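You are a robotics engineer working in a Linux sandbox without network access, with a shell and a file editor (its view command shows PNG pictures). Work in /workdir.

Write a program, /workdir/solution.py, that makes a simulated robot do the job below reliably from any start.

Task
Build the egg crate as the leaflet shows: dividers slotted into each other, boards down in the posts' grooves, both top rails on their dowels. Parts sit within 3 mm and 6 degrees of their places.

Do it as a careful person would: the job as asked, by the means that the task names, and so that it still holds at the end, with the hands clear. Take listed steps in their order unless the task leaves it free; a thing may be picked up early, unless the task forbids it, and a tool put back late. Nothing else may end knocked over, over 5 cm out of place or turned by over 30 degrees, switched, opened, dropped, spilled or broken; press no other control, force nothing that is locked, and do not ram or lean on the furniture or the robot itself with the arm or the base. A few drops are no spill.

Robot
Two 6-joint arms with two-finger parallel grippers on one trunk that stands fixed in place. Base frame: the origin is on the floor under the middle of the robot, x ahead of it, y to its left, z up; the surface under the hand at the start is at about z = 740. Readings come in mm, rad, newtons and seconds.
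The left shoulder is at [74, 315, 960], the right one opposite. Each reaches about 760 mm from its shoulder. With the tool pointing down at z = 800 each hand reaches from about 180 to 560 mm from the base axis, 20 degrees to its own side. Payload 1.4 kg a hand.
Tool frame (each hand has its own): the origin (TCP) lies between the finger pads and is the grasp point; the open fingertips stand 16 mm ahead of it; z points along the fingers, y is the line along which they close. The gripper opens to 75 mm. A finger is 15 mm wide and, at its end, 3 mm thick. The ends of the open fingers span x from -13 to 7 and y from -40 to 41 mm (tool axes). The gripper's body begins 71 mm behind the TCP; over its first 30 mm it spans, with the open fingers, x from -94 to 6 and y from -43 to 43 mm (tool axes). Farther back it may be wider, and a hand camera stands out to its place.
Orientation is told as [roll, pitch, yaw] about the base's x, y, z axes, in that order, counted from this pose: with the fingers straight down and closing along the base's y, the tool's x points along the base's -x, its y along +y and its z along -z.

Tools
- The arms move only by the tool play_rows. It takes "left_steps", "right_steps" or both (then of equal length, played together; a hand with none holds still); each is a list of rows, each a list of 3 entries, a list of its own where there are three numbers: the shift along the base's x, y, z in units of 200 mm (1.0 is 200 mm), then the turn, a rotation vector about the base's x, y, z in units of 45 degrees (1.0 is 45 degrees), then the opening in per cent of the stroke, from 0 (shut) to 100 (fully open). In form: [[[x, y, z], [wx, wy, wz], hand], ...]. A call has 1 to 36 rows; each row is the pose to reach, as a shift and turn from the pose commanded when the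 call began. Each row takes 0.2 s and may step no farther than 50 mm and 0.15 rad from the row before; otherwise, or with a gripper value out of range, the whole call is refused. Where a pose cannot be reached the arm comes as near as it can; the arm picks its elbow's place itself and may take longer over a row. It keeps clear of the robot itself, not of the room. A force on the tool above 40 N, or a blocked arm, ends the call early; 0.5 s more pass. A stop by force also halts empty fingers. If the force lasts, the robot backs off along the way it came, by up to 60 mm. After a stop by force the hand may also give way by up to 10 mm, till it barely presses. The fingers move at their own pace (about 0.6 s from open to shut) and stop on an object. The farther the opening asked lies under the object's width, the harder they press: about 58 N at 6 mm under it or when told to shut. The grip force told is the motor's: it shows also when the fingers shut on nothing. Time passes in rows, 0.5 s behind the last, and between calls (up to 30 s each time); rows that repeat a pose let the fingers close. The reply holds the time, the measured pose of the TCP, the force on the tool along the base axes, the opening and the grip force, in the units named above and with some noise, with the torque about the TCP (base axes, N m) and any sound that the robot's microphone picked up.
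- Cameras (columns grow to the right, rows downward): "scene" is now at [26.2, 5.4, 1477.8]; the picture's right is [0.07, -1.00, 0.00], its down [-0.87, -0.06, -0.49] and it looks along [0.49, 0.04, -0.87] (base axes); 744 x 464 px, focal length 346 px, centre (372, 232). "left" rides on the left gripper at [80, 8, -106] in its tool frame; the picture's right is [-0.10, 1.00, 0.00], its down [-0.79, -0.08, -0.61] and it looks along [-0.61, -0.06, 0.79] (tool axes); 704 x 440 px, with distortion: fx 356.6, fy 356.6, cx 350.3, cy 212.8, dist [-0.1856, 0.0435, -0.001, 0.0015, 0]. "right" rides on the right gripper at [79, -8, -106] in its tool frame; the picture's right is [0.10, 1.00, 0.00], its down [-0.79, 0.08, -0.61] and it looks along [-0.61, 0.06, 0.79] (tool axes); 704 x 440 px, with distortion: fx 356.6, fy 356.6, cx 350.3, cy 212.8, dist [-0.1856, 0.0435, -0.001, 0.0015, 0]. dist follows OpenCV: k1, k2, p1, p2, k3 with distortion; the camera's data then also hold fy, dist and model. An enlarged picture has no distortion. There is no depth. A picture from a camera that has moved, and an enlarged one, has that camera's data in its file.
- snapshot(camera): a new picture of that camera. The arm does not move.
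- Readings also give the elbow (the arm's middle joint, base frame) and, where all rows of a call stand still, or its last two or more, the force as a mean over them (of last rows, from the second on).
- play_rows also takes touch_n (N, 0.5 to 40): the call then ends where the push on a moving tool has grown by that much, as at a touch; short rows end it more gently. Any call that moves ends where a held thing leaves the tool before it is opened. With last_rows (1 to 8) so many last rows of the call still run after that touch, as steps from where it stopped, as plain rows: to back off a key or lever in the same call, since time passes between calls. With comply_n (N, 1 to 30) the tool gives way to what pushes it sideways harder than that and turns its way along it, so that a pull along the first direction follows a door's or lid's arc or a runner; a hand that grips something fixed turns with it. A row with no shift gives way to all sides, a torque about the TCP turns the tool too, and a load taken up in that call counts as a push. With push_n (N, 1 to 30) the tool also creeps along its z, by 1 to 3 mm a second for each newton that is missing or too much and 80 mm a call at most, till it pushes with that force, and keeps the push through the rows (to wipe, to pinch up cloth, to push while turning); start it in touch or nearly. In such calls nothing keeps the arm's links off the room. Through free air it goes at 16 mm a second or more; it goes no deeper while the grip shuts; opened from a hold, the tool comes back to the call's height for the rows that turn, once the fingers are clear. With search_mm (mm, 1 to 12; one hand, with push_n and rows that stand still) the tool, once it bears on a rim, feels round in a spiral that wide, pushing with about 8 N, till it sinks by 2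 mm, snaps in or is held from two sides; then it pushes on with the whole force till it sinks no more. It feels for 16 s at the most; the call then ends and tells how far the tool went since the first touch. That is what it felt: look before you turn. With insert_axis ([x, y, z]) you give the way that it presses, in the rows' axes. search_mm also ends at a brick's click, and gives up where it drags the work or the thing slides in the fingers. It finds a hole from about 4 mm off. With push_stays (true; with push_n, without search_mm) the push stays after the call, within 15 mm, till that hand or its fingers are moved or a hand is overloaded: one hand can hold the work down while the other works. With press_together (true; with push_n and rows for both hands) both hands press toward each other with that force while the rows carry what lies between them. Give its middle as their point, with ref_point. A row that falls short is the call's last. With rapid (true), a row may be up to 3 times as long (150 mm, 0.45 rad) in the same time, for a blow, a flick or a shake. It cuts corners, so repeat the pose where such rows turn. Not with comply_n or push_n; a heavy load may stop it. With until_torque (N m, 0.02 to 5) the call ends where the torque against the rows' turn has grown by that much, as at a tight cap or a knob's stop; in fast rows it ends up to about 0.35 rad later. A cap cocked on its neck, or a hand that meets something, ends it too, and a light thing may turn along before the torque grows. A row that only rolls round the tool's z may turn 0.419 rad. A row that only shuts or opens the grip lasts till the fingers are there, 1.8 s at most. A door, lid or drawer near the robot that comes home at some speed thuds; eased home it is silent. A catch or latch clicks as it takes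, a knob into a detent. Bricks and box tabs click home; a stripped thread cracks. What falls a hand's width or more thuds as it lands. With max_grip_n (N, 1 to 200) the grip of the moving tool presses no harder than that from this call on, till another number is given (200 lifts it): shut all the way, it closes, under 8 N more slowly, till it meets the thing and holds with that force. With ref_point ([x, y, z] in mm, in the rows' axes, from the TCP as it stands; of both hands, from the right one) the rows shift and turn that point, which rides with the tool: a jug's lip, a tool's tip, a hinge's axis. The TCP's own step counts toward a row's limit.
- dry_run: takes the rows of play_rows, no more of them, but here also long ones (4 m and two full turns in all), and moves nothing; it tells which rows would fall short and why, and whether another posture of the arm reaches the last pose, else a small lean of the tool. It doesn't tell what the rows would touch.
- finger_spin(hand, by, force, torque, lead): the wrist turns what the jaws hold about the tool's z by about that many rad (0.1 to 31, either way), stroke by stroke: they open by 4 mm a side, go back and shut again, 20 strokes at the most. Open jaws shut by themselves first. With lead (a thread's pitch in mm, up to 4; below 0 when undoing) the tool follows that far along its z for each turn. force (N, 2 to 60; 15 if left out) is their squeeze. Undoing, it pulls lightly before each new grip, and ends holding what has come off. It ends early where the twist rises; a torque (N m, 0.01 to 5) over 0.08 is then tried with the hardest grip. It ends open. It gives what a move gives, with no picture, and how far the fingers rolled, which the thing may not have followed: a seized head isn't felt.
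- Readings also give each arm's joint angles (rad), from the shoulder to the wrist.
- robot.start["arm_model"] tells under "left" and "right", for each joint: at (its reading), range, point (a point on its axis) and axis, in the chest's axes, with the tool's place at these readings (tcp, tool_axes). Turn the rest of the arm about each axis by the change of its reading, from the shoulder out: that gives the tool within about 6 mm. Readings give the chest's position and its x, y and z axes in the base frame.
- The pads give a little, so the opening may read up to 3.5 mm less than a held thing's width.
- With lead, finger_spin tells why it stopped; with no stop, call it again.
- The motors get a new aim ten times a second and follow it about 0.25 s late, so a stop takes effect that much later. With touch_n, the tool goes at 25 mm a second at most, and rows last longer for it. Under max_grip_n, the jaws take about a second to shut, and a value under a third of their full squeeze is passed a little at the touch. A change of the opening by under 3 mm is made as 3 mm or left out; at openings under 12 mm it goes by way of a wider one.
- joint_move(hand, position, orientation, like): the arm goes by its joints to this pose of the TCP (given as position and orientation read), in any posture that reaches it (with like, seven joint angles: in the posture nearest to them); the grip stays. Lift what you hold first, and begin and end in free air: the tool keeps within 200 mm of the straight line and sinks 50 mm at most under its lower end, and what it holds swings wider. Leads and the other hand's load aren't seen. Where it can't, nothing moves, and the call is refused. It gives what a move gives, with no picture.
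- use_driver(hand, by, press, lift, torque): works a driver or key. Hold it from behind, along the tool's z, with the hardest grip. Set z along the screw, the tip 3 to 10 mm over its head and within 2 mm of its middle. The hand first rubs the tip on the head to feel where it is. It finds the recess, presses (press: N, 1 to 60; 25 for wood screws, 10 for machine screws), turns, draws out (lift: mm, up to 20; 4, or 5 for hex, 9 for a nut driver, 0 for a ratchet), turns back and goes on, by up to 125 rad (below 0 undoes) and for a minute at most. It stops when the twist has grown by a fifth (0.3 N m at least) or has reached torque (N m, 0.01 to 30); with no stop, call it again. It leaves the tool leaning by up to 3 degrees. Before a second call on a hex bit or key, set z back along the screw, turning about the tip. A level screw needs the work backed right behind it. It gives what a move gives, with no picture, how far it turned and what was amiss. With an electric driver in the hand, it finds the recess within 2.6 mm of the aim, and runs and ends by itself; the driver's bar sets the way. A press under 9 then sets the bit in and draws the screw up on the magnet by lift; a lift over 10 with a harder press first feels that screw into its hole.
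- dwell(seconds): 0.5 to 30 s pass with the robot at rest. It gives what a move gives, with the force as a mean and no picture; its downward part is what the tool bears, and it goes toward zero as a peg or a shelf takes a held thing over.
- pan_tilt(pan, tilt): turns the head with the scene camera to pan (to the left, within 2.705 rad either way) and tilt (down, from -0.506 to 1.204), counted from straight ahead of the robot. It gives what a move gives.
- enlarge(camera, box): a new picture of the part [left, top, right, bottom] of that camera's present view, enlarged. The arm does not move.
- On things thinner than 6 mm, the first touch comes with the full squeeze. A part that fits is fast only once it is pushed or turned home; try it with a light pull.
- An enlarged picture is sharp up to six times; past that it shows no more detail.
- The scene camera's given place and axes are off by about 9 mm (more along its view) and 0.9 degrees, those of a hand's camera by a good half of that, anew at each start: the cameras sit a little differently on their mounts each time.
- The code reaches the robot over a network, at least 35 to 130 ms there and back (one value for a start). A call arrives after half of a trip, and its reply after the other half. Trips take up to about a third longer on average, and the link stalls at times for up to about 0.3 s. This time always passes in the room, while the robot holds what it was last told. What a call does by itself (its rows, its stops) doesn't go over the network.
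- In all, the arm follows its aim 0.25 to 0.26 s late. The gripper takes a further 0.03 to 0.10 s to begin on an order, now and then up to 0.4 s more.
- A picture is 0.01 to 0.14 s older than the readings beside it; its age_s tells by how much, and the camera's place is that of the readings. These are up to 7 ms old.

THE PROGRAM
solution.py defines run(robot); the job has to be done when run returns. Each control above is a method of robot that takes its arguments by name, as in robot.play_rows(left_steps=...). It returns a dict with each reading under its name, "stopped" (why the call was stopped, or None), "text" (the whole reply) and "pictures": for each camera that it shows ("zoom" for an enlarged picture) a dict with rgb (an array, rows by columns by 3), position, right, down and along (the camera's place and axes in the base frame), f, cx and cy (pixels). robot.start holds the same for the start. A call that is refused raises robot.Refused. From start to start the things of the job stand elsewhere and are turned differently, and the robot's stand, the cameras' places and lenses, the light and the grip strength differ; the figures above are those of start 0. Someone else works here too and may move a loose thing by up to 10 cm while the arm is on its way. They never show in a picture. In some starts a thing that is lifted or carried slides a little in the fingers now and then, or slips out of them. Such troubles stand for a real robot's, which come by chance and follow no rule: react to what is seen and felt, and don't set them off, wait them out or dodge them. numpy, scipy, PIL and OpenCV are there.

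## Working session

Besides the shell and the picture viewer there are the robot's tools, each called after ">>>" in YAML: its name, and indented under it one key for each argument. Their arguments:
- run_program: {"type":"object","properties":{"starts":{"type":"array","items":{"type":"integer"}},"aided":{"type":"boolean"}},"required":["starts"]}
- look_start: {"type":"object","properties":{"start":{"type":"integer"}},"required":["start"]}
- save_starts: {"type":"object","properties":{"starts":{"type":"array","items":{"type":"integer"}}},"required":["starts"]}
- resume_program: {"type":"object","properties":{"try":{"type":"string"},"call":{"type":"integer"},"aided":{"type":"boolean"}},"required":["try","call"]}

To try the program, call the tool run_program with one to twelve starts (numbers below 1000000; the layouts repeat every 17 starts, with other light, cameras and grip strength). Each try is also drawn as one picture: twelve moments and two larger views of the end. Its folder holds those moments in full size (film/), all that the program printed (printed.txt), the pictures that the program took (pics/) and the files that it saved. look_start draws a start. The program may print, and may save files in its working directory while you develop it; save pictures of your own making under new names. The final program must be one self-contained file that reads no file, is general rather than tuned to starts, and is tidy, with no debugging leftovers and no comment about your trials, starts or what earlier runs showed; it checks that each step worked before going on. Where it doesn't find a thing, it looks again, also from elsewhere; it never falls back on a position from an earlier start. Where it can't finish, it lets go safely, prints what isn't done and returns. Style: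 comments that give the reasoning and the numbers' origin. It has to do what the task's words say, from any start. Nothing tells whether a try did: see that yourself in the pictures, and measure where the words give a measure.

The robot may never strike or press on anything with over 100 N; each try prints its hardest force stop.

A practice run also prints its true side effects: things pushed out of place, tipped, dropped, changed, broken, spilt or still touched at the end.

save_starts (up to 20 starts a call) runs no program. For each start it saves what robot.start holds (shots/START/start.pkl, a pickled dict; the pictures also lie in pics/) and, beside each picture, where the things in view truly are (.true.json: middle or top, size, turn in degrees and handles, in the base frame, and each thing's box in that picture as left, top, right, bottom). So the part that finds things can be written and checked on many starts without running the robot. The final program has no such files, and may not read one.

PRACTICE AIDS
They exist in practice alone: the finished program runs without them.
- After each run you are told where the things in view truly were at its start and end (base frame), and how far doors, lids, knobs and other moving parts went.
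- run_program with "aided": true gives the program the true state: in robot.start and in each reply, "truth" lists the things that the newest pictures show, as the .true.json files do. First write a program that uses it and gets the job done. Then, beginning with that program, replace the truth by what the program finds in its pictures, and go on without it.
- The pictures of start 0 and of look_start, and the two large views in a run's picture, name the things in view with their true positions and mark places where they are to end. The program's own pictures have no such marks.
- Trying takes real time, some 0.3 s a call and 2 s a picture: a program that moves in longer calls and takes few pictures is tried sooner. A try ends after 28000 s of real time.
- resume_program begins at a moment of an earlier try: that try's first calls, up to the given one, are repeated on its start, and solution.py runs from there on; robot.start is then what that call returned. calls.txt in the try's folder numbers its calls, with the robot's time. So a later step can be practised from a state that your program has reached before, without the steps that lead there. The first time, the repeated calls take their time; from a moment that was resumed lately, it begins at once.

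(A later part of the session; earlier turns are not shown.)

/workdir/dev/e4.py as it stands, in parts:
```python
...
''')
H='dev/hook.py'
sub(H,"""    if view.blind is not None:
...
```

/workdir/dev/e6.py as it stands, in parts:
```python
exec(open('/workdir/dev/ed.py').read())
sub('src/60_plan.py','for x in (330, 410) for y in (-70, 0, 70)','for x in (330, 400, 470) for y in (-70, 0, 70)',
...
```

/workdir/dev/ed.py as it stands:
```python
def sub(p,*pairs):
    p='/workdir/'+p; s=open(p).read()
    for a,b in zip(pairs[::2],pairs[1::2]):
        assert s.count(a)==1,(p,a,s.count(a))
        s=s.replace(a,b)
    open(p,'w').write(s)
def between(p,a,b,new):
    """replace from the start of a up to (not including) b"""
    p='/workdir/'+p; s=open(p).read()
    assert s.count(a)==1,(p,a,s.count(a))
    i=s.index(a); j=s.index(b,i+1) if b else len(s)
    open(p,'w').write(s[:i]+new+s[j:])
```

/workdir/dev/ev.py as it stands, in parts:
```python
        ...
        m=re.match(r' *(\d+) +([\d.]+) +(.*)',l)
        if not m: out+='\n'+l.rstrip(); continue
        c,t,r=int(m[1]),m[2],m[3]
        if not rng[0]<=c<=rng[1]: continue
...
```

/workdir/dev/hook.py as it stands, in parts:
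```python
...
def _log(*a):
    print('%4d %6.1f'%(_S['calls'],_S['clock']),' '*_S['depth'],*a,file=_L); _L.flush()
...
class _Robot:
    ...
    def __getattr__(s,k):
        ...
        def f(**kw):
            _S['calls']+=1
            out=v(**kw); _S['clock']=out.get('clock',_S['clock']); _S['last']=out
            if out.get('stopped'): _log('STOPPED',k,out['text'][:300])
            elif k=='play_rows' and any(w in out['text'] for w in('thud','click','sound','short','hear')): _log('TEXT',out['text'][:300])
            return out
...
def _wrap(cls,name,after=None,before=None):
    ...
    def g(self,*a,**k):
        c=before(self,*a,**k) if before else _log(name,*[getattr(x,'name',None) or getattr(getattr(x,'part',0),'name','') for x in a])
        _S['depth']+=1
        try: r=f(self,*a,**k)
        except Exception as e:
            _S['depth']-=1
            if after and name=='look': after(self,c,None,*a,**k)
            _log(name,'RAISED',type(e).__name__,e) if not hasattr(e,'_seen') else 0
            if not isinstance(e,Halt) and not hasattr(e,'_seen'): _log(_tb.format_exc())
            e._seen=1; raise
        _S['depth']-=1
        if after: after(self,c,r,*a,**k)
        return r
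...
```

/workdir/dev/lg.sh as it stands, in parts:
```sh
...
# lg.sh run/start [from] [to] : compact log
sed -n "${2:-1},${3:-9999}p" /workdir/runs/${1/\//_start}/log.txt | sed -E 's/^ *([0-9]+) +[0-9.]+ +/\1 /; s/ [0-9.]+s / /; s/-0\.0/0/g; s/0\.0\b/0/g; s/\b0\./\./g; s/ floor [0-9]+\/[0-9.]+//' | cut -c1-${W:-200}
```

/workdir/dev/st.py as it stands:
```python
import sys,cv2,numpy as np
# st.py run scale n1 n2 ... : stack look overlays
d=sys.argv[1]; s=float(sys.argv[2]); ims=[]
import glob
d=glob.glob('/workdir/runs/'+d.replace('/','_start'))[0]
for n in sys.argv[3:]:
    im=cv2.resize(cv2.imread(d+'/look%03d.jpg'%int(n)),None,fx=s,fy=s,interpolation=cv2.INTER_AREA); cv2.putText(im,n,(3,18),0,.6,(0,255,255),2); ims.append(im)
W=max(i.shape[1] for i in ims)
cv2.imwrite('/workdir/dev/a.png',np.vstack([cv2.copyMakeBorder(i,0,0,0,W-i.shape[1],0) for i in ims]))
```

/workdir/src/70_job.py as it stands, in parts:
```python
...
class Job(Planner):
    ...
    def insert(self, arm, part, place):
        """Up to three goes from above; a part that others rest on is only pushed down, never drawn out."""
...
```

```bash
cd /workdir && python3 dev/ev.py 022/14 560 730 | cut -c1-900; echo; python3 dev/ev.py 022/27 0 900 | cut -c1-1800
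```

```text
== 022/14
 |I #111[-1.1 -5.8 29.8 -1.0 .1 -.3] <12p 1.13> {post [0 0 0 0 -.1 .1]} #112[1.5 2.1 17.1 1.1 -.4 1.1] <12p 2.11> #113[-1.5 2.1 17.7 1.3 .3 1.8] <9p 0.78> #114[1.2 2.4 17.6 .8 .6 .1] {hand [-3.2 .2 1.7 -.2 .2 -.4]} #115[-3.1 1.3 17.5 1.0 .3 1.2] {hand [3.1 -.2 -1.2 .2 -.4 .2]} #116[2.0 2.9 17.4 1.1 .6 .5] {hand [-3.0 .2 1.3 -.2 .3 -.2]} #117[-206.8 187.2 130.9 -1.6 1.4 2.3]
  !636 TEXT clock: 779.6
left_position: [210.0, 113.4, 830.8]
left_orientation: [-0.163, -0.436, 1.014]
left_ft_force: [1.8, -2.5, -0.5]
left_wrist_torque: [0.02, -0.05, -0.05]
left_gripper_width: 23.2
left_finger_force: 59.0
left_joint angles: [1.056, 0.038, 0.0, 2.419, 0.749, 2.03, 2.049]
left_elbow: [75.0, 2
  !637 TEXT clock: 780.4
left_position: [208.4, 113.9, 830.6]
left_orientation: [-0.161, -0.438, 1.009]
left_ft_force: [1.6, -2.0, -1.0]
left_wrist_torque: [-0.03, -0.06, -0.02]
left_gripper_width: 23.2
left_finger_force: 58.9
left_joint angles: [1.059, 0.037, 0.0, 2.423, 0.75, 2.03, 2.049]
left_elbow: [74.0, 2
  !638 TEXT clock: 783.8
left_position: [208.2, 114.8, 830.2]
left_orientation: [-0.157, -0.438, 1.007]
left_ft_force: [0.9, -2.8, -1.3]
left_wrist_torque: [-0.01, -0.05, -0.01]
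left_gripper_width: 23.2
left_finger_force: 59.1
left_joint angles: [1.059, 0.035, 0.0, 2.424, 0.75, 2.03, 2.047]
left_elbow: [74.2, 2
  !639 TEXT clock: 788.0
left_position: [207.8, 114.9, 830.1]
left_orientation: [-0.157, -0.438, 1.005]
left_ft_force: [0.5, -2.6, -0.9]
left_wrist_torque: [-0.04, -0.04, 0.03]
left_gripper_width: 23.2
left_finger_force: 58.9
left_joint angles: [1.061, 0.035, 0.0, 2.426, 0.75, 2.03, 2.047]
left_elbow: [74.2, 27
  !640 TEXT clock: 794.0
left_position: [207.4, 114.8, 831.1]
left_orientation: [-0.159, -0.436, 1.006]
left_ft_force: [1.7, -1.7, -1.4]
left_wrist_torque: [-0.02, -0.08, 0.02]
left_gripper_width: 23.2
left_finger_force: 59.3
left_joint angles: [1.061, 0.03, 0.0, 2.428, 0.752, 2.03, 2.046]
left_elbow: [73.0, 27
  !641 TEXT clock: 797.2
left_position: [207.2, 114.9, 831.1]
left_orientation: [-0.159, -0.436, 1.004]
left_ft_force: [0.7, -1.3, -0.3]
left_wrist_torque: [-0.05, -0.09, 0.01]
left_gripper_width: 23.2
left_finger_force: 59.2
left_joint angles: [1.061, 0.028, 0.0, 2.428, 0.752, 2.028, 2.046]
left_elbow: [73.0,
  !642 TEXT clock: 801.0
left_position: [206.9, 114.8, 830.9]
left_orientation: [-0.159, -0.436, 1.002]
left_ft_force: [1.6, 0.2, -0.1]
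left_wrist_torque: [-0.06, -0.04, 0.02]
left_gripper_width: 23.2
left_finger_force: 59.1
left_joint angles: [1.063, 0.028, 0.0, 2.428, 0.752, 2.028, 2.046]
left_elbow: [73.0, 2
  !643 TEXT clock: 805.8
left_position: [206.2, 114.9, 830.9]
left_orientation: [-0.154, -0.436, 0.997]
left_ft_force: [0.4, -0.5, -0.4]
left_wrist_torque: [-0.06, -0.05, 0.05]
left_gripper_width: 23.2
left_finger_force: 59.2
left_joint angles: [1.063, 0.028, 0.0, 2.428, 0.754, 2.026, 2.042]
left_elbow: [73.0,
  !645 TEXT clock: 809.5
left_position: [220.2, 114.9, 832.4]
left_orientation: [-0.155, -0.428, 1.053]
left_ft_force: [-0.6, 2.0, 0.1]
left_wrist_torque: [0.01, -0.03, -0.02]
left_gripper_width: 23.2
left_finger_force: 59.1
left_joint angles: [1.009, 0.054, 0.0, 2.393, 0.759, 2.019, 2.042]
left_elbow: [78.1, 2
  !652 TEXT clock: 859.9
left_position: [205.8, 115.7, 831.8]
left_orientation: [-0.112, -0.416, 1.012]
left_ft_force: [1.5, -1.5, -1.1]
left_wrist_torque: [-0.02, -0.07, -0.02]
left_gripper_width: 23.2
left_finger_force: 59.4
left_joint angles: [1.037, 0.045, 0.0, 2.398, 0.791, 1.99, 2.046]
left_elbow: [75.9,
  !656 TEXT clock: 888.3
left_position: [202.3, 118.4, 832.8]
left_orientation: [-0.106, -0.415, 1.002]
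left_ft_force: [0.6, -1.5, -1.4]
left_wrist_torque: [-0.02, -0.09, 0.01]
left_gripper_width: 23.2
left_finger_force: 58.4
left_joint angles: [1.044, 0.031, 0.0, 2.409, 0.798, 1.988, 2.044]
left_elbow: [74.0,
  !659 TEXT clock: 909.3
left_position: [199.9, 119.7, 833.2]
left_orientation: [-0.094, -0.419, 0.983]
left_ft_force: [0.3, -0.2, -1.6]
left_wrist_torque: [0.01, -0.07, -0.01]
left_gripper_width: 23.2
left_finger_force: 58.9
left_joint angles: [1.049, 0.028, 0.0, 2.41, 0.808, 1.988, 2.035]
left_elbow: [74.0, 2
  !661 TEXT clock: 911.3
left_position: [221.2, 106.0, 837.3]
left_orientation: [-0.16, -0.377, 1.065]
left_ft_force: [-1.8, 1.7, -0.2]
left_wrist_torque: [0.1, 0.01, 0.0]
left_gripper_width: 23.2
left_finger_force: 59.0
left_joint angles: [0.997, 0.044, 0.0, 2.374, 0.757, 1.977, 2.037]
left_elbow: [76.9, 274.0
  !662 TEXT clock: 912.3
left_position: [233.8, 101.8, 839.9]
left_orientation: [-0.188, -0.361, 1.11]
left_ft_force: [-1.9, 2.3, 0.4]
left_wrist_torque: [0.1, 0.03, -0.03]
left_gripper_width: 23.2
left_finger_force: 59.1
left_joint angles: [0.963, 0.052, 0.0, 2.353, 0.738, 1.976, 2.039]
left_elbow: [78.9, 272.
  !669 TEXT clock: 962.1
left_position: [217.1, 98.8, 819.9]
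left_orientation: [-0.175, -0.351, 1.059]
left_ft_force: [0.6, -0.3, 1.5]
left_wrist_torque: [0.08, -0.01, 0.03]
left_gripper_width: 23.2
left_finger_force: 58.8
left_joint angles: [1.014, 0.082, 0.0, 2.417, 0.653, 1.962, 2.044]
left_elbow: [82.0, 265
  !670 TEXT clock: 966.5
left_position: [216.8, 98.9, 819.5]
left_orientation: [-0.174, -0.351, 1.058]
left_ft_force: [0.7, -0.1, 1.1]
left_wrist_torque: [0.06, -0.03, 0.03]
left_gripper_width: 23.2
left_finger_force: 59.1
left_joint angles: [1.014, 0.082, 0.0, 2.419, 0.651, 1.962, 2.044]
left_elbow: [82.0, 265
  !671 TEXT clock: 973.1
left_position: [216.1, 99.4, 817.2]
left_orientation: [-0.167, -0.354, 1.054]
left_ft_force: [-0.6, 1.7, 4.2]
left_wrist_torque: [0.04, -0.03, 0.04]
left_gripper_width: 23.2
left_finger_force: 59.0
left_joint angles: [1.016, 0.093, 0.0, 2.419, 0.648, 1.962, 2.044]
left_elbow: [82.8, 261
  !672 TEXT clock: 980.1
left_position: [216.0, 99.1, 817.2]
left_orientation: [-0.168, -0.354, 1.052]
left_ft_force: [0.3, 2.0, 4.4]
left_wrist_torque: [-0.01, -0.02, 0.0]
left_gripper_width: 23.2
left_finger_force: 59.0
left_joint angles: [1.018, 0.093, 0.0, 2.419, 0.648, 1.962, 2.044]
left_elbow: [82.8, 261.
  !673 TEXT clock: 984.5
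left_position: [215.9, 99.1, 817.3]
left_orientation: [-0.168, -0.354, 1.052]
left_ft_force: [-0.3, 0.4, 4.3]
left_wrist_torque: [0.05, 0.02, 0.02]
left_gripper_width: 23.2
left_finger_force: 58.5
left_joint angles: [1.018, 0.093, 0.0, 2.419, 0.648, 1.962, 2.042]
left_elbow: [82.8, 261.
  !675 TEXT clock: 999.7
left_position: [216.0, 98.9, 817.2]
left_orientation: [-0.169, -0.354, 1.051]
left_ft_force: [-0.5, 0.3, 3.8]
left_wrist_torque: [0.04, -0.01, 0.04]
left_gripper_width: 23.2
left_finger_force: 58.9
left_joint angles: [1.018, 0.093, 0.0, 2.419, 0.646, 1.962, 2.04]
left_elbow: [82.8, 261.
  !676 TEXT clock: 1004.7
left_position: [216.2, 99.0, 817.2]
left_orientation: [-0.169, -0.354, 1.049]
left_ft_force: [0.0, 0.2, 5.6]
left_wrist_torque: [0.05, -0.01, 0.03]
left_gripper_width: 23.2
left_finger_force: 59.3
left_joint angles: [1.018, 0.093, 0.0, 2.419, 0.646, 1.962, 2.039]
left_elbow: [82.8, 261
  !678 TEXT clock: 1007.1
left_position: [239.1, 199.5, 899.4]
left_orientation: [0.162, -0.605, 1.152]
left_ft_force: [-1.5, 1.8, -0.7]
left_wrist_torque: [0.06, 0.04, -0.03]
left_gripper_width: 23.2
left_finger_force: 59.0
left_joint angles: [0.737, 0.066, 0.0, 2.131, 1.328, 2.075, 2.04]
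left_elbow: [88.0, 27
  !679 TEXT clock: 1007.9
left_position: [237.2, 202.4, 918.1]
left_orientation: [0.281, -0.633, 1.089]
left_ft_force: [-1.8, 1.4, -0.9]
left_wrist_torque: [-0.04, -0.09, -0.03]
left_gripper_width: 23.2
left_finger_force: 58.8
left_joint angles: [0.731, 0.124, 0.0, 2.025, 1.478, 2.073, 2.04]
left_elbow: [99.2,
  !679 RETREAT
  !680 TEXT clock: 1008.7
left_position: [246.2, 201.5, 926.1]
left_orientation: [0.26, -0.63, 1.13]
left_ft_force: [-1.9, 2.5, -0.7]
left_wrist_torque: [0.0, -0.01, -0.04]
left_gripper_width: 23.2
left_finger_force: 59.2
left_joint angles: [0.707, 0.131, 0.0, 1.976, 1.504, 2.073, 2.044]
left_elbow: [102.1, 265 #118[-203.4 21.4 128.0 -18.2 4.6 27.1] (#118 low 0.40)
  !684 TEXT clock: 1012.8
left_position: [116.2, 211.5, 932.3]
left_orientation: [0.082, -0.461, 0.635]
left_ft_force: [3.5, -1.5, 6.5]
left_wrist_torque: [-0.03, -0.17, 0.02]
left_gripper_width: 23.2
left_finger_force: 59.3
left_joint angles: [1.276, -0.506, 0.0, 2.393, 1.503, 1.972, 1.981]
left_elbow: [27.9,
  !685 TEXT clock: 1013.8
left_position: [129.4, 205.1, 936.9]
left_orientation: [0.126, -0.462, 0.738]
left_ft_force: [-1.4, 1.3, -1.2]
left_wrist_torque: [-0.05, -0.01, -0.03]
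left_gripper_width: 23.2
left_finger_force: 58.9
left_joint angles: [1.161, -0.407, 0.0, 2.327, 1.508, 1.96, 1.984]
left_elbow: [26.1, #119[-12.3 43.6 151.9 -8.7 -.4 .5] (#119 low 0.26)
  !688 look RAISED Changed things have moved
  !688 recover 
  !691 TEXT clock: 1023.5
left_position: [130.3, 203.3, 937.7]
left_orientation: [0.122, -0.462, 0.745]
left_ft_force: [-1.3, 2.0, -2.2]
left_wrist_torque: [-0.02, -0.09, 0.01]
left_gripper_width: 23.2
left_finger_force: 58.6
left_joint angles: [1.159, -0.4, 0.0, 2.318, 1.51, 1.958, 1.99]
left_elbow: [26.9, 376 (#120 low 0.27)
  !693 look RAISED Changed things have moved
  !693 recover 
  !695 TEXT clock: 1029.9
left_position: [167.7, -126.9, 925.6]
left_orientation: [0.258, -0.211, -0.681]
left_ft_force: [1.4, 6.1, -2.8]
left_wrist_torque: [-0.09, -0.15, -0.01]
left_gripper_width: 23.2
left_finger_force: 59.8
left_joint angles: [1.384, 0.895, 0.0, 0.752, 1.504, 1.902, 0.731]
left_elbow: [101. {hand [-2.2 8.9 1.6 -.3 -.2 -.3]}
  !698 take_stock  (#122 low 0.00)
  !700 look RAISED Changed the floor is not where it was (#126 low 0.00)
  !704 look RAISED Changed the top rail is not where it was
  !704 lose top rail (#127 low 0.00)
  !705 look RAISED Changed the top rail is not where it was
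  !705 lose top rail
  !705 find_fallen top rail
  !706 TEXT clock: 1036.8
left_position: [170.1, -130.0, 932.8]
left_orientation: [0.241, -0.189, -0.794]
left_ft_force: [-0.6, 4.9, -1.6]
left_wrist_torque: [-0.06, -0.09, 0.02]
left_gripper_width: 23.2
left_finger_force: 58.9
left_joint angles: [1.379, 0.901, 0.0, 0.712, 1.508, 1.874, 0.604]
left_elbow: [103.
  !707 TEXT clock: 1038.0
left_position: [173.1, -132.5, 934.7]
left_orientation: [0.204, -0.202, -0.684]
left_ft_force: [-1.3, 5.8, -1.3]
left_wrist_torque: [-0.02, -0.08, -0.04]
left_gripper_width: 23.2
left_finger_force: 58.9
left_joint angles: [1.36, 0.901, 0.0, 0.698, 1.515, 1.855, 0.691]
left_elbow: [108.
  !709 STOPPED play_rows clock: 1048.5
left_position: [303.5, 585.8, 891.6]
left_orientation: [-0.035, 0.127, 1.578]
left_ft_force: [-1.2, -1.8, -0.7]
left_wrist_torque: [-0.03, 0.0, 0.01]
left_gripper_width: 23.2
left_finger_force: 58.8
left_joint angles: [-0.976, 0.656, 0.0, 1.332, 1.239, 1.47, 0.6]
left_elbow: [161.9, 44
  !709 park RAISED Halt the left arm met something on its way
  !709 recover 
  !711 park RAISED Halt the left arm has no free way
  !711 recover 
  !712 park RAISED Halt the left arm has no free way
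  !712 recover 
  !713 park RAISED Halt the left arm has no free way
  !713 recover 
  !714 park RAISED Halt the left arm has no free way
  !714 recover 
  !715 park RAISED Halt the left arm has no free way
  !715 recover 
  !716 park RAISED Halt the left arm has no free way
  !716 recover 
  !717 park RAISED Halt the left arm has no free way
  !717 recover 
  !718 park RAISED Halt the left arm has no free way
  !718 recover 
  !719 park RAISED Halt the left arm has no free way
  !719 recover 
  !720 park RAISED Halt the left arm has no free way
  !720 recover 
  !721 park RAISED Halt the left arm has no free way
  !721 finish
  !722 park RAISED Halt the left arm has no free way
  !722 set_aside left
  !722 set_aside RAISED Halt there is no room to lay the post aside
  !723 park RAISED Halt the left arm has no free way
  !723 END real 1498 s

== 022/27

  !25 slide floor  13.7 w14 d8 cost 0.0
  !42 drag left floor [527.5 43.6 -83.5] 12
  !78 dragged [400.2 57.3 -14.4] goal [400.0 60.0 -15.0] |L
86 pick long divider: 3.1 w4 d22 cost 0.3 |I #28[-.6 -1.0 28.9 -.4 -.6 .2] #29[-2.1 -.4 13.3 0 .5 .2] #30[-1.8 .4 13.3 .1 .4 0] v #31[1.6 -.4 4.6 -.3 -.5 -.1] #32[-1.3 .4 4.0 -.6 .2 -.1] v #33[.1 -.2 .7 -.8 -.1 -.1] |L {long divider [.3 -.8 -.4 -10.0 0 0]} #34[.1 -1.2 .6 -10.4 0 0] #35[.1 -1.5 .7 -12.4 0 0]
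  !147 seat long divider OK [0.1 -1.5 0.7 -12.4 0.0 -0.0]
147 pick long divider: 3.1 w4 d22 cost 0.3 |I #40[1.0 0 29.5 .1 -.6 .3] #41[-1.4 -.1 12.6 0 .2 .2] #42[-1.6 0 13.1 0 .3 0] v v #43[-.5 -.1 6.2 -.1 0 -.1] #44[-2.5 .5 2.4 -.2 .3 -.1] v #45[-1.4 .2 .4 -.3 0 -.1] |L {long divider [-.8 1.5 -1.6 10.4 .6 -.1]} #46[-1.3 .5 .7 8.7 0 0] #47[-1.5 .6 .8 11.3 .1 -.1]
  !209 seat long divider OK [-1.5 0.6 0.8 11.3 0.1 -0.1]
213 pick cross divider: 2.9 w4 d18 cost 0.3 |I #53[2.1 -1.2 68.1 -.3 -.3 -1.7] #54[-1.6 1.4 53.1 .1 .1 -1.7] v #55[.2 .3 46.6 -.3 -.6 -1.7] #56[3.2 1.4 31.7 .4 8.3 -1.5] v #57[4.8 .7 25.0 .1 7.6 -1.4] <12p 1.77> {long divider [.4 3.3 .7 28.6 0 -.1]} #58[-4.5 1.0 23.5 .2 8.4 -1.4] #59[-4.5 1.4 23.3 .2 8.5 -1.6] v v v #60[-4.3 1.6 22.5 .2 8.4 -1.6] #61[-4.4 1.0 22.6 .2 8.4 -1.1] v v v #62[-4.2 1.4 22.4 .2 8.4 -1.2] <12p 5.19> #63[-4.7 1.4 22.5 -.2 7.6 -1.3] <12p 6.60>
  !336 RETREAT {long divider [3.9 -.1 .1 -11.9 0 0]} #64[-.9 -1.2 55.4 -.7 6.5 -1.3] #65[1.8 1.5 67.6 0 -.3 -2.4] <7p 0.71> #66[-3.8 -.4 54.1 0 .4 -2.2] #67[-3.9 -1.6 54.0 -.5 .5 -3.4] v #68[-.6 -3.3 42.6 -1.1 -.8 -3.4] <12p 4.05> {long divider [-1.7 -.1 .1 -4.8 0 0]} #69[1.4 -2.6 30.7 .2 8.1 -3.8] <10p 0.55> {long divider [-.1 0 .2 -4.9 0 0]} #70[.3 0 31.3 .5 8.6 -2.8] #71[1.6 0 30.7 .4 8.3 -3.2] v {long divider [0 .1 .2 -4.8 0 0]} #72[3.7 -1.1 20.8 0 7.5 -3.2] <12p 2.15> {long divider [-.1 3.1 .4 26.8 0 -.1]} #73[-4.0 -1.0 23.1 .4 8.3 -4.0] <12p 1.93> #74[-4.4 -.9 23.1 .9 8.1 -3.8] <10p 0.87> #75[-4.1 .2 23.3 .5 8.3 -4.4] <12p 1.56> #76[-4.2 1.0 23.4 .2 8.5 -4.4] <12p 2.16> #77[-4.5 1.0 23.2 .5 8.3 -4.2] v v v #78[-4.4 1.2 23.1 .5 8.3 -4.2] <12p 1.81> #79[-4.3 1.5 23.2 .1 8.4 -4.2] <12p 1.85> #80[-4.6 1.2 24.0 .4 8.4 -4.3] <12p 1.38> #81[-4.2 2.2 23.5 .3 8.4 -4.2] <12p 1.81> #82[-4.4 2.5 23.2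 .3 8.4 -4.2] v v v #83[-4.4 2.7 23.1 .4 8.4 -4.1] <12p 1.55> #84[-4.3 2.3 23.3 .4 8.3 -4.1] <12p 1.75> #85[-4.3 2.8 23.3 .4 8.4 -4.4] <12p 1.20> #86[-4.3 2.2 23.2 .5 8.3 -4.0] <12p 1.01> #87[-4.2 2.5 23.3 .1 8.6 -3.6] <12p 3.26> #88[-4.5 2.8 22.9 .8 8.1 -3.6] v v v #89[-4.2 2.9 23.0 .4 8.2 -3.6] <12p 2.16> #90[-4.3 2.9 23.0 .5 8.2 -3.6] <12p 0.95> #91[-4.1 4.1 23.4 0 8.5 -3.9] <12p 2.16> #92[-4.4 3.8 23.1 .7 8.2 -3.7] v v v
  !695 RETREAT {long divider [2.6 0 .1 -4.8 0 0]} #93[.6 1.1 55.1 -.5 7.3 -3.4] #94[1.1 1.4 69.0 -.3 -.6 -4.1] <9p 0.52> #95[-2.7 2.4 53.1 .4 .6 -3.9] #96[-3.3 .7 53.1 -.1 .7 -4.4] v #97[-1.3 -.4 45.8 -.4 -.1 -4.4] <12p 3.83> {long divider [-3.6 0 .1 -4.9 0 0]} {long divider [-3.8 .4 .1 .4 0 0]} #98[1.6 3.0 30.3 .5 8.0 -5.2] <12p 2.84> #99[1.5 5.3 30.8 .5 8.5 -3.9] <9p 0.79> {long divider [-.7 .2 0 4.8 0 0]} #100[.1 6.2 31.2 .4 8.9 -3.6] #101[-2.1 6.9 31.8 .3 9.4 -4.3] v {long divider [.3 -.1 .1 -4.9 0 0]} #102[.8 5.5 22.8 -.2 8.5 -4.4] <12p 6.38> {long divider [-.9 .3 .1 4.9 0 0]} #103[-1.9 5.6 21.7 .3 7.6 -4.8] <12p 1.37> {long divider [-.4 .6 .2 5.2 0 0]} #104[-4.3 5.7 23.7 .3 8.2 -4.8] <11p 0.57> #105[-4.4 7.3 23.9 .5 8.4 -4.9] <12p 1.75> #106[-4.3 7.6 23.3 .5 8.3 -5.0] v v v #107[-4.4 7.8 23.2 .5 8.2 -4.9] <12p 1.67> #108[-4.2 7.9 23.3 .2 8.3 -4.8] <12p 2.20> #109[-4.4 7.8 23.3 .8 8.0 -4.6] <12p 1.33>
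  File "solution.py", line 2590, in g
    try: r=f(self,*a,**k)
           ~^^^^^^^^^^^^^
  File "solution.py", line 1365, in look
    hunt([view for view in views if view.camera is arm.camera], standing, screens, arm.hand, free[arm.hand],
    ~~~~^^^^^^^^^^^^^^^^^^^^^^^^^^^^^^^^^^^^^^^^^^^^^^^^^^^^^^^^^^^^^^^^^^^^^^^^^^^^^^^^^^^^^^^^^^^^^^^^^^^^
         self.rng)
         ^^^^^^^^^
  File "solution.py", line 588, in hunt
    root = np.linalg.cholesky(covariance + 1e-12 * np.eye(6))
    r = gufunc(a, signature=signature)
    raise LinAlgError("Matrix is not positive definite")
numpy.linalg.LinAlgError: Matrix is not positive definite

  File "solution.py", line 2590, in g
    try: r=f(self,*a,**k)
           ~^^^^^^^^^^^^^
  File "solution.py", line 1365, in look
    hunt([view for view in views if view.camera is arm.camera], standing, screens, arm.hand, free[arm.hand],
    ~~~~^^^^^^^^^^^^^^^^^^^^^^^^^^^^^^^^^^^^^^^^^^^^^^^^^^^^^^^^^^^^^^^^^^^^^^^^^^^^^^^^^^^^^^^^^^^^^^^^^^^^
         self.rng)
         ^^^^^^^^^
  File "solution.py", line 588, in hunt
    root = np.linalg.cholesky(covariance + 1e-12 * np.eye(6))
    r = gufunc(a, signature=signature)
    raise LinAlgError("Matrix is not positive definite")
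numpy.linalg.LinAlgError: Matrix is not positive definite

  File "solution.py", line 2590, in g
    try: r=f(self,*a,**k)
           ~^^^^^^^^^^^^^
  File "solution.py", line 1365, in look
    hunt([view for view in views if view.camera is arm.camera], standing, screens, arm.hand, free[arm.hand],
    ~~~~^^^^^^^^^^^^^^^^^^^^^^^^^^^^^^^^^^^^^^^^^^^^^^^^^^^^^^^^^^^^^^^^^^^^^^^^^^^^^^^^^^^^^^^^^^^^^^^^^^^^
         self.rng)
         ^^^^^^^^^
  File "solution.py", line 588, in hunt
    root = np.linalg.cholesky(covariance + 1e-12 * np.eye(6))
    r = gufunc(a, signature=signature)
    raise LinAlgError("Matrix is not positive definite")
numpy.linalg.LinAlgError: Matrix is not positive definite

  File "solution.py", line 2590, in g
    try: r=f(self,*a,**k)
           ~^^^^^^^^^^^^^
  File "solution.py", line 1365, in look
    hunt([view for view in views if view.camera is arm.camera], standing, screens, arm.hand, free[arm.hand],
    ~~~~^^^^^^^^^^^^^^^^^^^^^^^^^^^^^^^^^^^^^^^^^^^^^^^^^^^^^^^^^^^^^^^^^^^^^^^^^^^^^^^^^^^^^^^^^^^^^^^^^^^^
         self.rng)
         ^^^^^^^^^
  File "solution.py", line 588, in hunt
    root = np.linalg.cholesky(covariance + 1e-12 * np.eye(6))
    r = gufunc(a, signature=signature)
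    raise LinAlgError("Matrix is not positive definite")
numpy.linalg.LinAlgError: Matrix is not positive definite

  File "solution.py", line 2590, in g
    try: r=f(self,*a,**k)
           ~^^^^^^^^^^^^^
  File "solution.py", line 1365, in look
    hunt([view for view in views if view.camera is arm.camera], standing, screens, arm.hand, free[arm.hand],
    ~~~~^^^^^^^^^^^^^^^^^^^^^^^^^^^^^^^^^^^^^^^^^^^^^^^^^^^^^^^^^^^^^^^^^^^^^^^^^^^^^^^^^^^^^^^^^^^^^^^^^^^^
         self.rng)
         ^^^^^^^^^
  File "solution.py", line 588, in hunt
    root = np.linalg.cholesky(covariance + 1e-12 * np.eye(6))
    r = gufunc(a, signature=signature)
    raise LinAlgError("Matrix is not positive definite")
numpy.linalg.LinAlgError: Matrix is not positive definite
```

View /workdir/runs/022_start14/film.png

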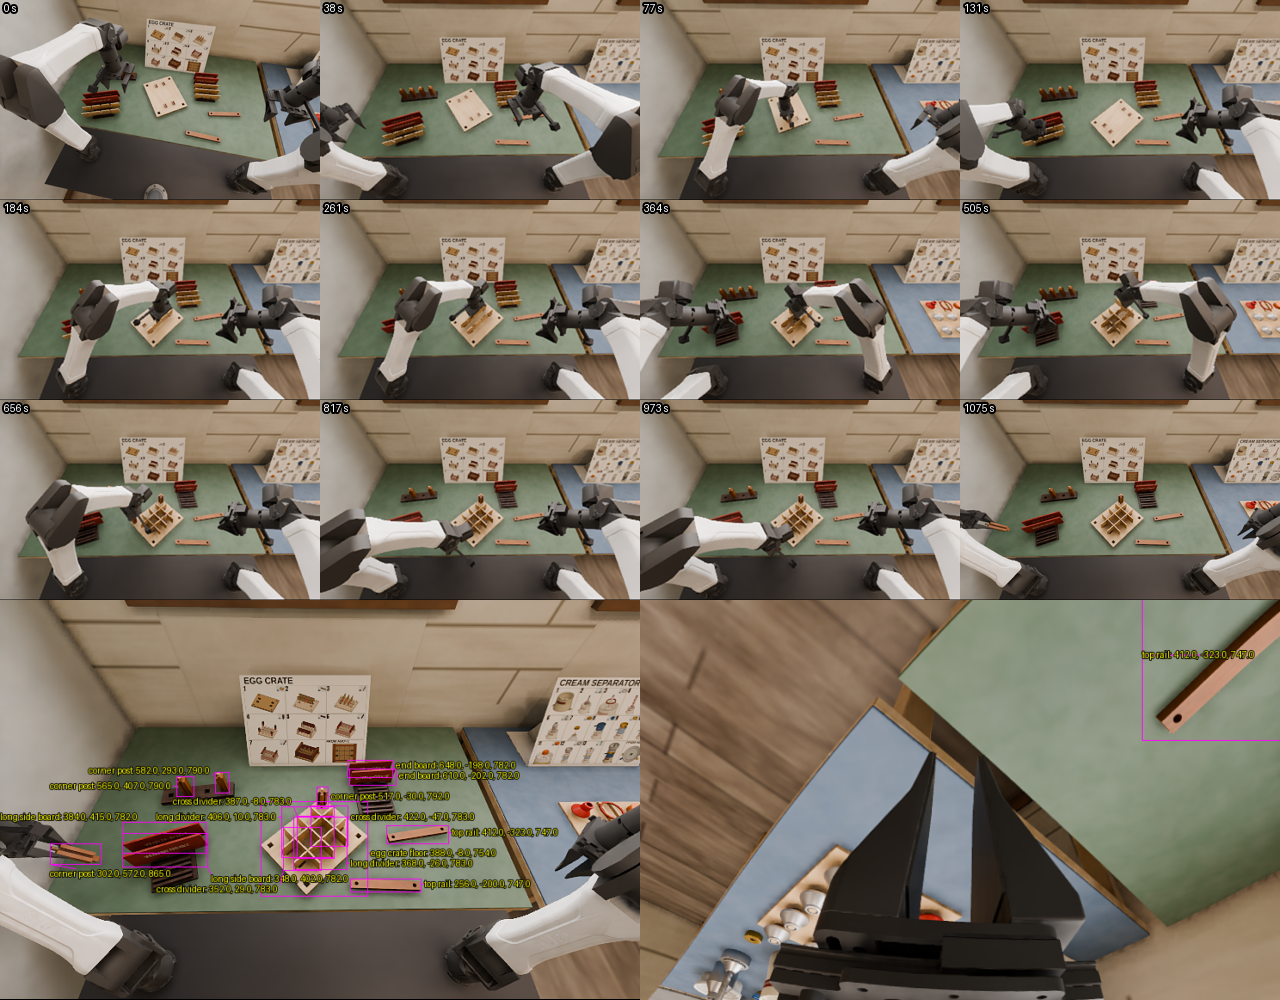

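```bash
cd /workdir && cat > /tmp/e.py <<'E'
import sys; sys.path.insert(0,'/workdir/dev')
from ed import *
sub('dev/ev.py',"    if not m: out+='\\n'+l.rstrip(); continue","    if not m: continue")
sub('dev/hook.py',"""            if out.get('stopped'): _log('STOPPED',k,out['text'][:300])
            elif k=='play_rows' and any(w in out['text'] for w in('thud','click','sound','short','hear')): _log('TEXT',out['text'][:300])""",
"""            rest=' '.join(l for l in out['text'].split('\\n') if not l.startswith(('clock','left_','right_','chest','head pan')))
            if out.get('stopped'): _log('STOPPED',k,rest[:300])
            elif k=='play_rows' and any(w in rest for w in('thud','click','sound','short','hear')): _log('TEXT',rest[:300])""",
"if not isinstance(e,Halt) and not hasattr(e,'_seen'): _log(_tb.format_exc())","if not isinstance(e,Halt) and not hasattr(e,'_seen'): _log(_tb.format_exc()[-600:])")
E
python3 /tmp/e.py; sed -n '636,637p;684p' runs/022_start14/calls.txt | cut -c1-900; head -c 600 runs/022_start14/calls.txt; grep -c TEXT runs/022_*/log.txt; grep -E "thread q|gripped" runs/022_start14/log.txt | tail -3
```

```text
636 779.6 s play_rows
637 780.4 s play_rows
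684 1012.8 s play_rows
1 0.8 s joint_move
2 4.2 s play_rows
3 5.0 s joint_move
4 8.1 s play_rows
5 9.3 s pan_tilt
6 10.4 s dwell
7 10.4 s snapshot
8 13.5 s enlarge
9 13.7 s enlarge
10 13.8 s enlarge
11 13.9 s enlarge
12 18.9 s play_rows
13 19.0 s snapshot
14 23.8 s play_rows
15 23.8 s snapshot
16 29.8 s play_rows
17 29.9 s snapshot
18 34.3 s play_rows
19 38.0 s play_rows
20 38.0 s snapshot
21 42.9 s play_rows
22 43.0 s snapshot
23 48.9 s play_rows
24 49.0 s snapshot
25 53.2 s play_rows
26 57.2 s play_rows
27 61.8 s play_rows
28 63.4 s play_rows
29 63.4 s snapshot
30 63.6 s enlarge
31 66.0 s play_rows
32 66.1 s snapsruns/022_start14/log.txt:30
runs/022_start16/log.txt:0
runs/022_start23/log.txt:0
runs/022_start24/log.txt:0
runs/022_start27/log.txt:0
runs/022_start28/log.txt:0
runs/022_start29/log.txt:0
runs/022_start30/log.txt:0
runs/022_start31/log.txt:0
runs/022_start32/log.txt:0
 556  638.9    gripped 23.2 w24 d26 cost 0.5 q [5.0 44.4 -7.0 23.3 2.9 -5.9]
 563  652.1    thread q [-36.7 21.6 19.6 44.0 29.0 -81.5]
 685 1013.8    thread q [-66.4 -23.3 43.3 86.4 22.2 -113.6]
```

```bash
cd /workdir && grep -E "^ +[0-9]+ +[0-9.]+ " runs/022_start14/log.txt | awk '$1>=596 && $1<=690' | grep -v TEXT | sed -E 's/^ *([0-9]+) +[0-9.]+ +/\1 /; s/ [0-9.]+s / /' | cut -c1-210; cat runs/022_start14/printed.txt | head -5; python3 dev/st.py 022/14 0.6 112 114
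```

```text
598 look#113 890/0.77 1060/0.88 962/0.88 hand[-1.8 0.4 0.6 -0.1 -0.1 -0.2] post 215/0.78[-0.0 0.1 0.1 0.0 0.2 -0.1] floor 1545/0.91[-0.1 -0.1 0.0] AT[-1.5 2.1 17.7 1.3 0.3 1.8]
607 settle [-1.0 0.6 0.2 -0.4 -0.2 -1.8] 9 pulses -> 0.78 [-0.1 0.3 -0.1 -0.0 -0.2 -0.4]
610 look#114 903/0.77 1060/0.88 959/0.88 hand[1.6 -0.4 -0.7 0.1 0.1 0.3] post 202/0.75[-0.0 -0.0 0.1 -0.0 0.3 0.0] floor 1561/0.90[0.1 0.0 0.0] AT[1.2 2.4 17.6 0.8 0.6 0.1]
615 settle [1.7 -0.0 -1.1 0.1 -0.5 -0.1] 5 pulses -> 0.67 [0.3 0.3 -0.3 -0.1 -0.5 -0.9]
618 seek moved hand [-3.2 0.2 1.7 -0.2 0.2 -0.4]
618 look#115 877/0.78 1062/0.89 957/0.89 hand[-2.4 0.8 1.5 -0.3 0.1 -0.3] post 198/0.77[0.1 -0.0 -0.1 -0.0 -0.2 0.0] floor 1546/0.92[-0.0 0.0 0.0] AT[-3.1 1.3 17.5 1.0 0.3 1.2]
619 settle [-2.2 1.1 1.3 -0.4 -0.2 -1.2] 1 pulses -> 0.99 [-0.1 0.6 0.1 -0.2 -0.2 -0.9]
622 seek moved hand [3.1 -0.2 -1.2 0.2 -0.4 0.2]
622 look#116 903/0.76 1069/0.89 963/0.88 hand[2.7 -0.9 -1.4 0.3 -0.2 0.3] post 201/0.73[-0.1 -0.0 -0.0 -0.0 0.1 0.0] floor 1575/0.91[0.0 0.0 -0.0] AT[2.0 2.9 17.4 1.1 0.6 0.5]
625 settle [2.6 -0.3 -1.2 0.1 -0.5 -0.6] 3 pulses -> 0.77 [0.4 0.6 0.1 -0.0 -0.5 -0.7]
628 seek moved hand [-3.0 0.2 1.3 -0.2 0.3 -0.2]
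628 look#117 896/0.79 1059/0.90 953/0.89 hand[-229.6 -194.3 5.7 -3.1 -1.0 -0.2] post 214/0.78[0.1 0.0 -0.0 0.0 -0.1 -0.1] floor 1544/0.92[-0.1 0.0 -0.0] AT[-206.8 187.2 130.9 -1.6 1.4 2.3]
661 lowered [109.7 109.0] -> [-120.7 51.7 111.3 4.1 -2.5 11.9]
679 settle [-146.3 -53.1 -24.0 -1.2 3.7 -12.0] 2 pulses -> 888.29 [-270.4 41.5 -37.9 -32.2 -6.7 -12.4]
679 RETREAT
683 look#118 361/0.40 957/0.92 962/0.82 hand[74.7 -81.2 -8.8 1.9 -0.2 -0.3] post 190/0.66[0.3 0.1 -0.3 0.0 -0.4 -0.1] floor 834/0.88[0.0 -0.1 0.0] AT[-203.4 21.4 128.0 -18.2 4.6 27.1]
685 thread q [-66.4 -23.3 43.3 86.4 22.2 -113.6]
688 look#119 550/0.26 1388/0.88 1062/0.83 post 243/0.50[0.0 0.0 0.0 0.0 0.0 0.0] floor 1211/0.81[0.0 0.0 0.0] AT[-12.3 43.6 151.9 -8.7 -0.4 0.5]
688 look RAISED Changed things have moved
688 recover 
689 park right
690 park left
Trouble: things have moved
Trouble: things have moved
The left arm stopped: stopped in row 10 (left hand): the arm was blocked; the commanded pose is now the measured one
Trouble: the left arm met something on its way
Trouble: the left arm has no free way
```

```bash
cd /workdir && grep -E "^ +[0-9]+ +[0-9.]+ " runs/022_start14/log.txt | awk '$1>=440 && $1<=598' | grep -E "look#|seek|settle" | sed -E 's/^ *([0-9]+) +[0-9.]+ +/\1 /; s/ [0-9.]+s / /; s/ [0-9]+\/0\.[0-9]+//g; s/ floor.*//' | cut -c1-130; awk '$1>=585 && $1<=628' runs/022_start14/pulses.txt | awk '{printf "%s q %s %s %s %s %s %s | ch %s %s %s %s %s %s | got %s %s %s %s %s %s\n",$1,$5,$6,$7,$8,$9,$10,$11,$12,$13,$14,$15,$16,$23,$24,$25,$26,$27,$28}' | sed 's/0\.000/0/g' | tail -19 | cut -d'|' -f1,3 | cut -c1-150
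```

```text
443 settle [0.7 -0.1 -0.7 0.1 0.2 0.1] 4 pulses -> 0.62 [0.6 0.0 0.5 0.0 0.1 0.0]
446 look#89 hand[-0.1 0.2 -0.1 -0.0 -0.0 -0.0] cross[-0.0 -0.0 0.1 -0.0 0.1 -0.0]
450 look#90 hand[0.3 0.1 0.1 -0.0 0.0 -0.0] cross[0.4 -0.0 -0.4 -0.0 -0.4 0.0]
457 settle [1.1 1.4 -0.5 -0.2 0.4 -0.1] 5 pulses -> 0.93 [0.8 0.7 -0.7 0.2 0.2 -0.3]
460 look#91 hand[0.1 -0.3 0.1 0.0 0.0 0.0] cross[0.1 -0.0 0.0 -0.0 -0.0 0.0]
465 look#92 hand[-0.1 0.1 -0.1 -0.0 -0.0 -0.0] cross[-0.1 -0.0 0.1 -0.0 0.1 0.0]
471 look#93 hand[0.0 0.0 -0.0 0.0 -0.0 0.0] cross[0.0 -0.1 0.1 -0.3 0.1 -0.0]
475 look#94 hand[0.0 -1.0 -0.1 0.0 -0.1 0.1] cross[0.1 0.0 0.0 0.1 -0.0 -0.1]
479 look#95 hand[-0.1 0.4 -0.2 -0.0 0.1 -0.1]
484 look#96 hand[3.0 -1.2 2.8 0.1 0.5 -0.4] post[-0.2 -0.1 0.1 -0.0 -0.0 0.0]
487 settle [3.4 1.6 -1.9 -0.2 0.4 -0.2] 2 pulses -> 0.59 [-2.2 0.7 -0.1 0.3 -1.1 0.0]
489 look#97 hand[-0.3 -0.9 -0.2 0.1 -0.0 -0.0] post[0.0 0.1 0.1 -0.0 0.1 -0.5]
491 settle [0.9 2.4 -0.6 -0.1 -0.1 -0.4] 1 pulses -> 0.51 [0.1 -0.8 -0.2 0.1 0.0 -0.1]
493 look#98 hand[-0.3 -2.6 0.3 0.1 -0.0 0.2] post[-0.0 -0.0 0.0 0.1 -0.1 0.1]
496 settle [-0.0 -3.5 0.0 0.3 -0.1 0.3] 3 pulses -> 0.87 [0.7 0.7 -0.6 0.2 -0.3 -0.2]
501 seek moved post [4.4 -0.2 0.8 -0.0 -0.6 0.1]
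501 look#99 hand[0.6 -0.4 0.7 0.0 0.1 -0.1] post[5.1 -1.1 1.3 -0.9 -0.6 -0.2] post [-0.9 1.6 0.8]
507 look#100 hand[-0.5 1.6 -1.1 -0.1 -0.1 0.1] post[-4.8 0.2 -0.8 0.1 0.8 -0.3]
517 settle [1.8 -0.1 -1.7 0.2 0.6 -0.1] 8 pulses -> 0.31 [0.5 0.2 0.2 0.1 -0.2 -0.3]
520 look#101 hand[0.0 1.4 -0.4 -0.1 -0.0 -0.0] post[-0.0 0.1 -0.1 0.0 -0.2 0.0]
521 settle [0.3 1.5 -0.0 -0.0 0.0 -0.3] 1 pulses -> 0.75 [0.3 0.9 -0.0 -0.0 0.1 -1.1]
524 look#102 hand[-0.1 -0.0 -0.1 0.0 -0.0 -0.0] post[-0.1 0.0 -0.0 -0.0 0.0 0.0]
528 look#103 hand[0.1 -0.2 0.1 0.0 0.0 0.0] post[0.1 0.0 0.0 -0.0 -0.0 -0.0]
533 look#104 hand[-0.1 -0.8 0.1 0.1 -0.0 0.1] post[-0.2 0.0 -0.0 -0.0 0.1 -0.0]
539 look#105 hand[0.0 -0.0 0.0 0.0 -0.0 0.0] post[-0.0 0.1 -0.0 0.0 -0.0 0.0]
543 look#106 hand[0.5 0.8 0.1 -0.1 0.0 0.0] post[0.1 -0.1 -0.2 -0.1 -0.4 0.3]
549 look#107 hand[-0.5 0.7 0.3 -0.0 -0.1 -0.2] post[-0.0 -0.0 0.1 -0.0 0.1 -0.2]
550 settle [1.6 -0.3 -0.1 0.0 0.5 0.2] 0 pulses -> 0.42 [1.6 -0.3 -0.1 0.0 0.5 0.2]
552 look#108 hand[0.0 -0.1 0.0 -0.0 -0.0 -0.0] post[-0.0 0.0 0.1 -0.0 0.1 -0.2]
553 settle [0.2 -1.3 -0.6 -0.0 -0.2 -0.0] 0 pulses -> 0.82 [0.2 -1.3 -0.6 -0.0 -0.2 -0.0]
555 look#109 hand[-0.4 0.6 -0.2 -0.0 -0.1 -0.1] post[-0.1 -0.1 -0.0 0.0 -0.1 0.4]
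555 settle [-0.1 -0.8 -0.8 0.1 -0.3 0.3] 0 pulses -> 0.99 [-0.1 -0.8 -0.8 0.1 -0.3 0.3]
560 look#110 hand[0.4 -0.3 0.3 0.1 0.0 -0.0] post[0.2 -0.6 0.4 -0.6 -0.1 -0.2] post [0.0 1.0 -0.5]
566 look#111 hand[-0.5 -0.0 -0.8 0.0 -0.1 0.2] post[-0.6 0.0 -0.2 -0.0 0.3 -0.1]
580 settle [-0.3 1.3 -1.2 -0.1 0.1 0.1] 12 pulses -> 1.13 [-0.1 0.7 0.0 -0.3 0.1 -1.2]
583 seek moved post [0.0 0.0 -0.0 0.0 -0.1 0.1]
583 look#112 hand[1.4 -0.4 -0.4 0.1 0.2 0.1] post[0.1 -0.0 0.0 -0.0 -0.2 0.1]
595 settle [1.3 0.4 -0.4 -0.2 0.5 -1.1] 12 pulses -> 2.11 [0.8 0.2 -0.3 -0.4 0.1 -1.7]
598 look#113 hand[-1.8 0.4 0.6 -0.1 -0.1 -0.2] post[-0.0 0.1 0.1 0.0 0.2 -0.1]
595 q -36.781 22.776 21.112 40.320 29.134 -83.677 | got 0.146 0.042 -0.083 0.082 0.025 -0.391
599 q -36.636 22.818 21.029 40.402 29.158 -84.068 | got -0.259 -0.035 0.109 -0.216 -0.026 0.293
600 q -36.894 22.783 21.138 40.185 29.132 -83.775 | got -0.091 -0.022 -0.011 0.065 -0.038 0.752
601 q -36.985 22.760 21.127 40.250 29.095 -83.023 | got -0.201 -0.019 0.059 -0.029 0.018 -0.330
602 q -37.186 22.742 21.186 40.221 29.112 -83.353 | got -0.029 -0.003 0.008 0.008 0.013 -0.230
603 q -37.215 22.739 21.194 40.229 29.126 -83.583 | got 0.122 0.062 -0.085 0.046 0.021 -0.353
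604 q -37.093 22.801 21.109 40.275 29.147 -83.937 | got 0.143 -0.044 0.041 -0.044 -0.009 0.097
605 q -36.950 22.756 21.149 40.231 29.138 -83.839 | got 0.353 -0.013 0.017 -0.255 -0.075 1.026
606 q -36.597 22.743 21.167 39.977 29.063 -82.813 | got -0.218 -0.005 0.026 -0.038 0.098 0.323
607 q -36.815 22.738 21.192 39.938 29.161 -82.490 | got -0.296 0.037 -0.053 0.070 -0.106 -0.090
611 q -37.112 22.775 21.140 40.008 29.054 -82.581 | got 0.245 -0.014 0.029 -0.030 0.018 -0.377
612 q -36.867 22.761 21.168 39.978 29.072 -82.958 | got 0.148 -0.071 0.105 -0.052 -0.004 0.038
613 q -36.719 22.690 21.273 39.926 29.069 -82.921 | got 0.018 0.029 -0.015 0.039 0.015 -0.209
614 q -36.701 22.718 21.258 39.965 29.084 -83.129 | got 0.055 0.020 -0.031 0.043 0.006 -0.068
615 q -36.646 22.738 21.227 40.008 29.090 -83.197 | got 0.136 0.011 -0.040 -0.014 -0.008 0.090
619 q -36.510 22.749 21.187 39.994 29.082 -83.107 | got -0.713 -0.026 0.037 0.003 0.003 -0.029
623 q -37.223 22.724 21.224 39.997 29.085 -83.137 | got 0.362 -0.009 0.067 -0.100 -0.008 0.086
624 q -36.861 22.715 21.291 39.897 29.077 -83.051 | got 0.232 0.054 -0.004 -0.018 0.001 0.036
625 q -36.630 22.769 21.287 39.878 29.077 -83.014 | got 0.149 -0.063 0.011 0.005 -0.020 0.301
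```

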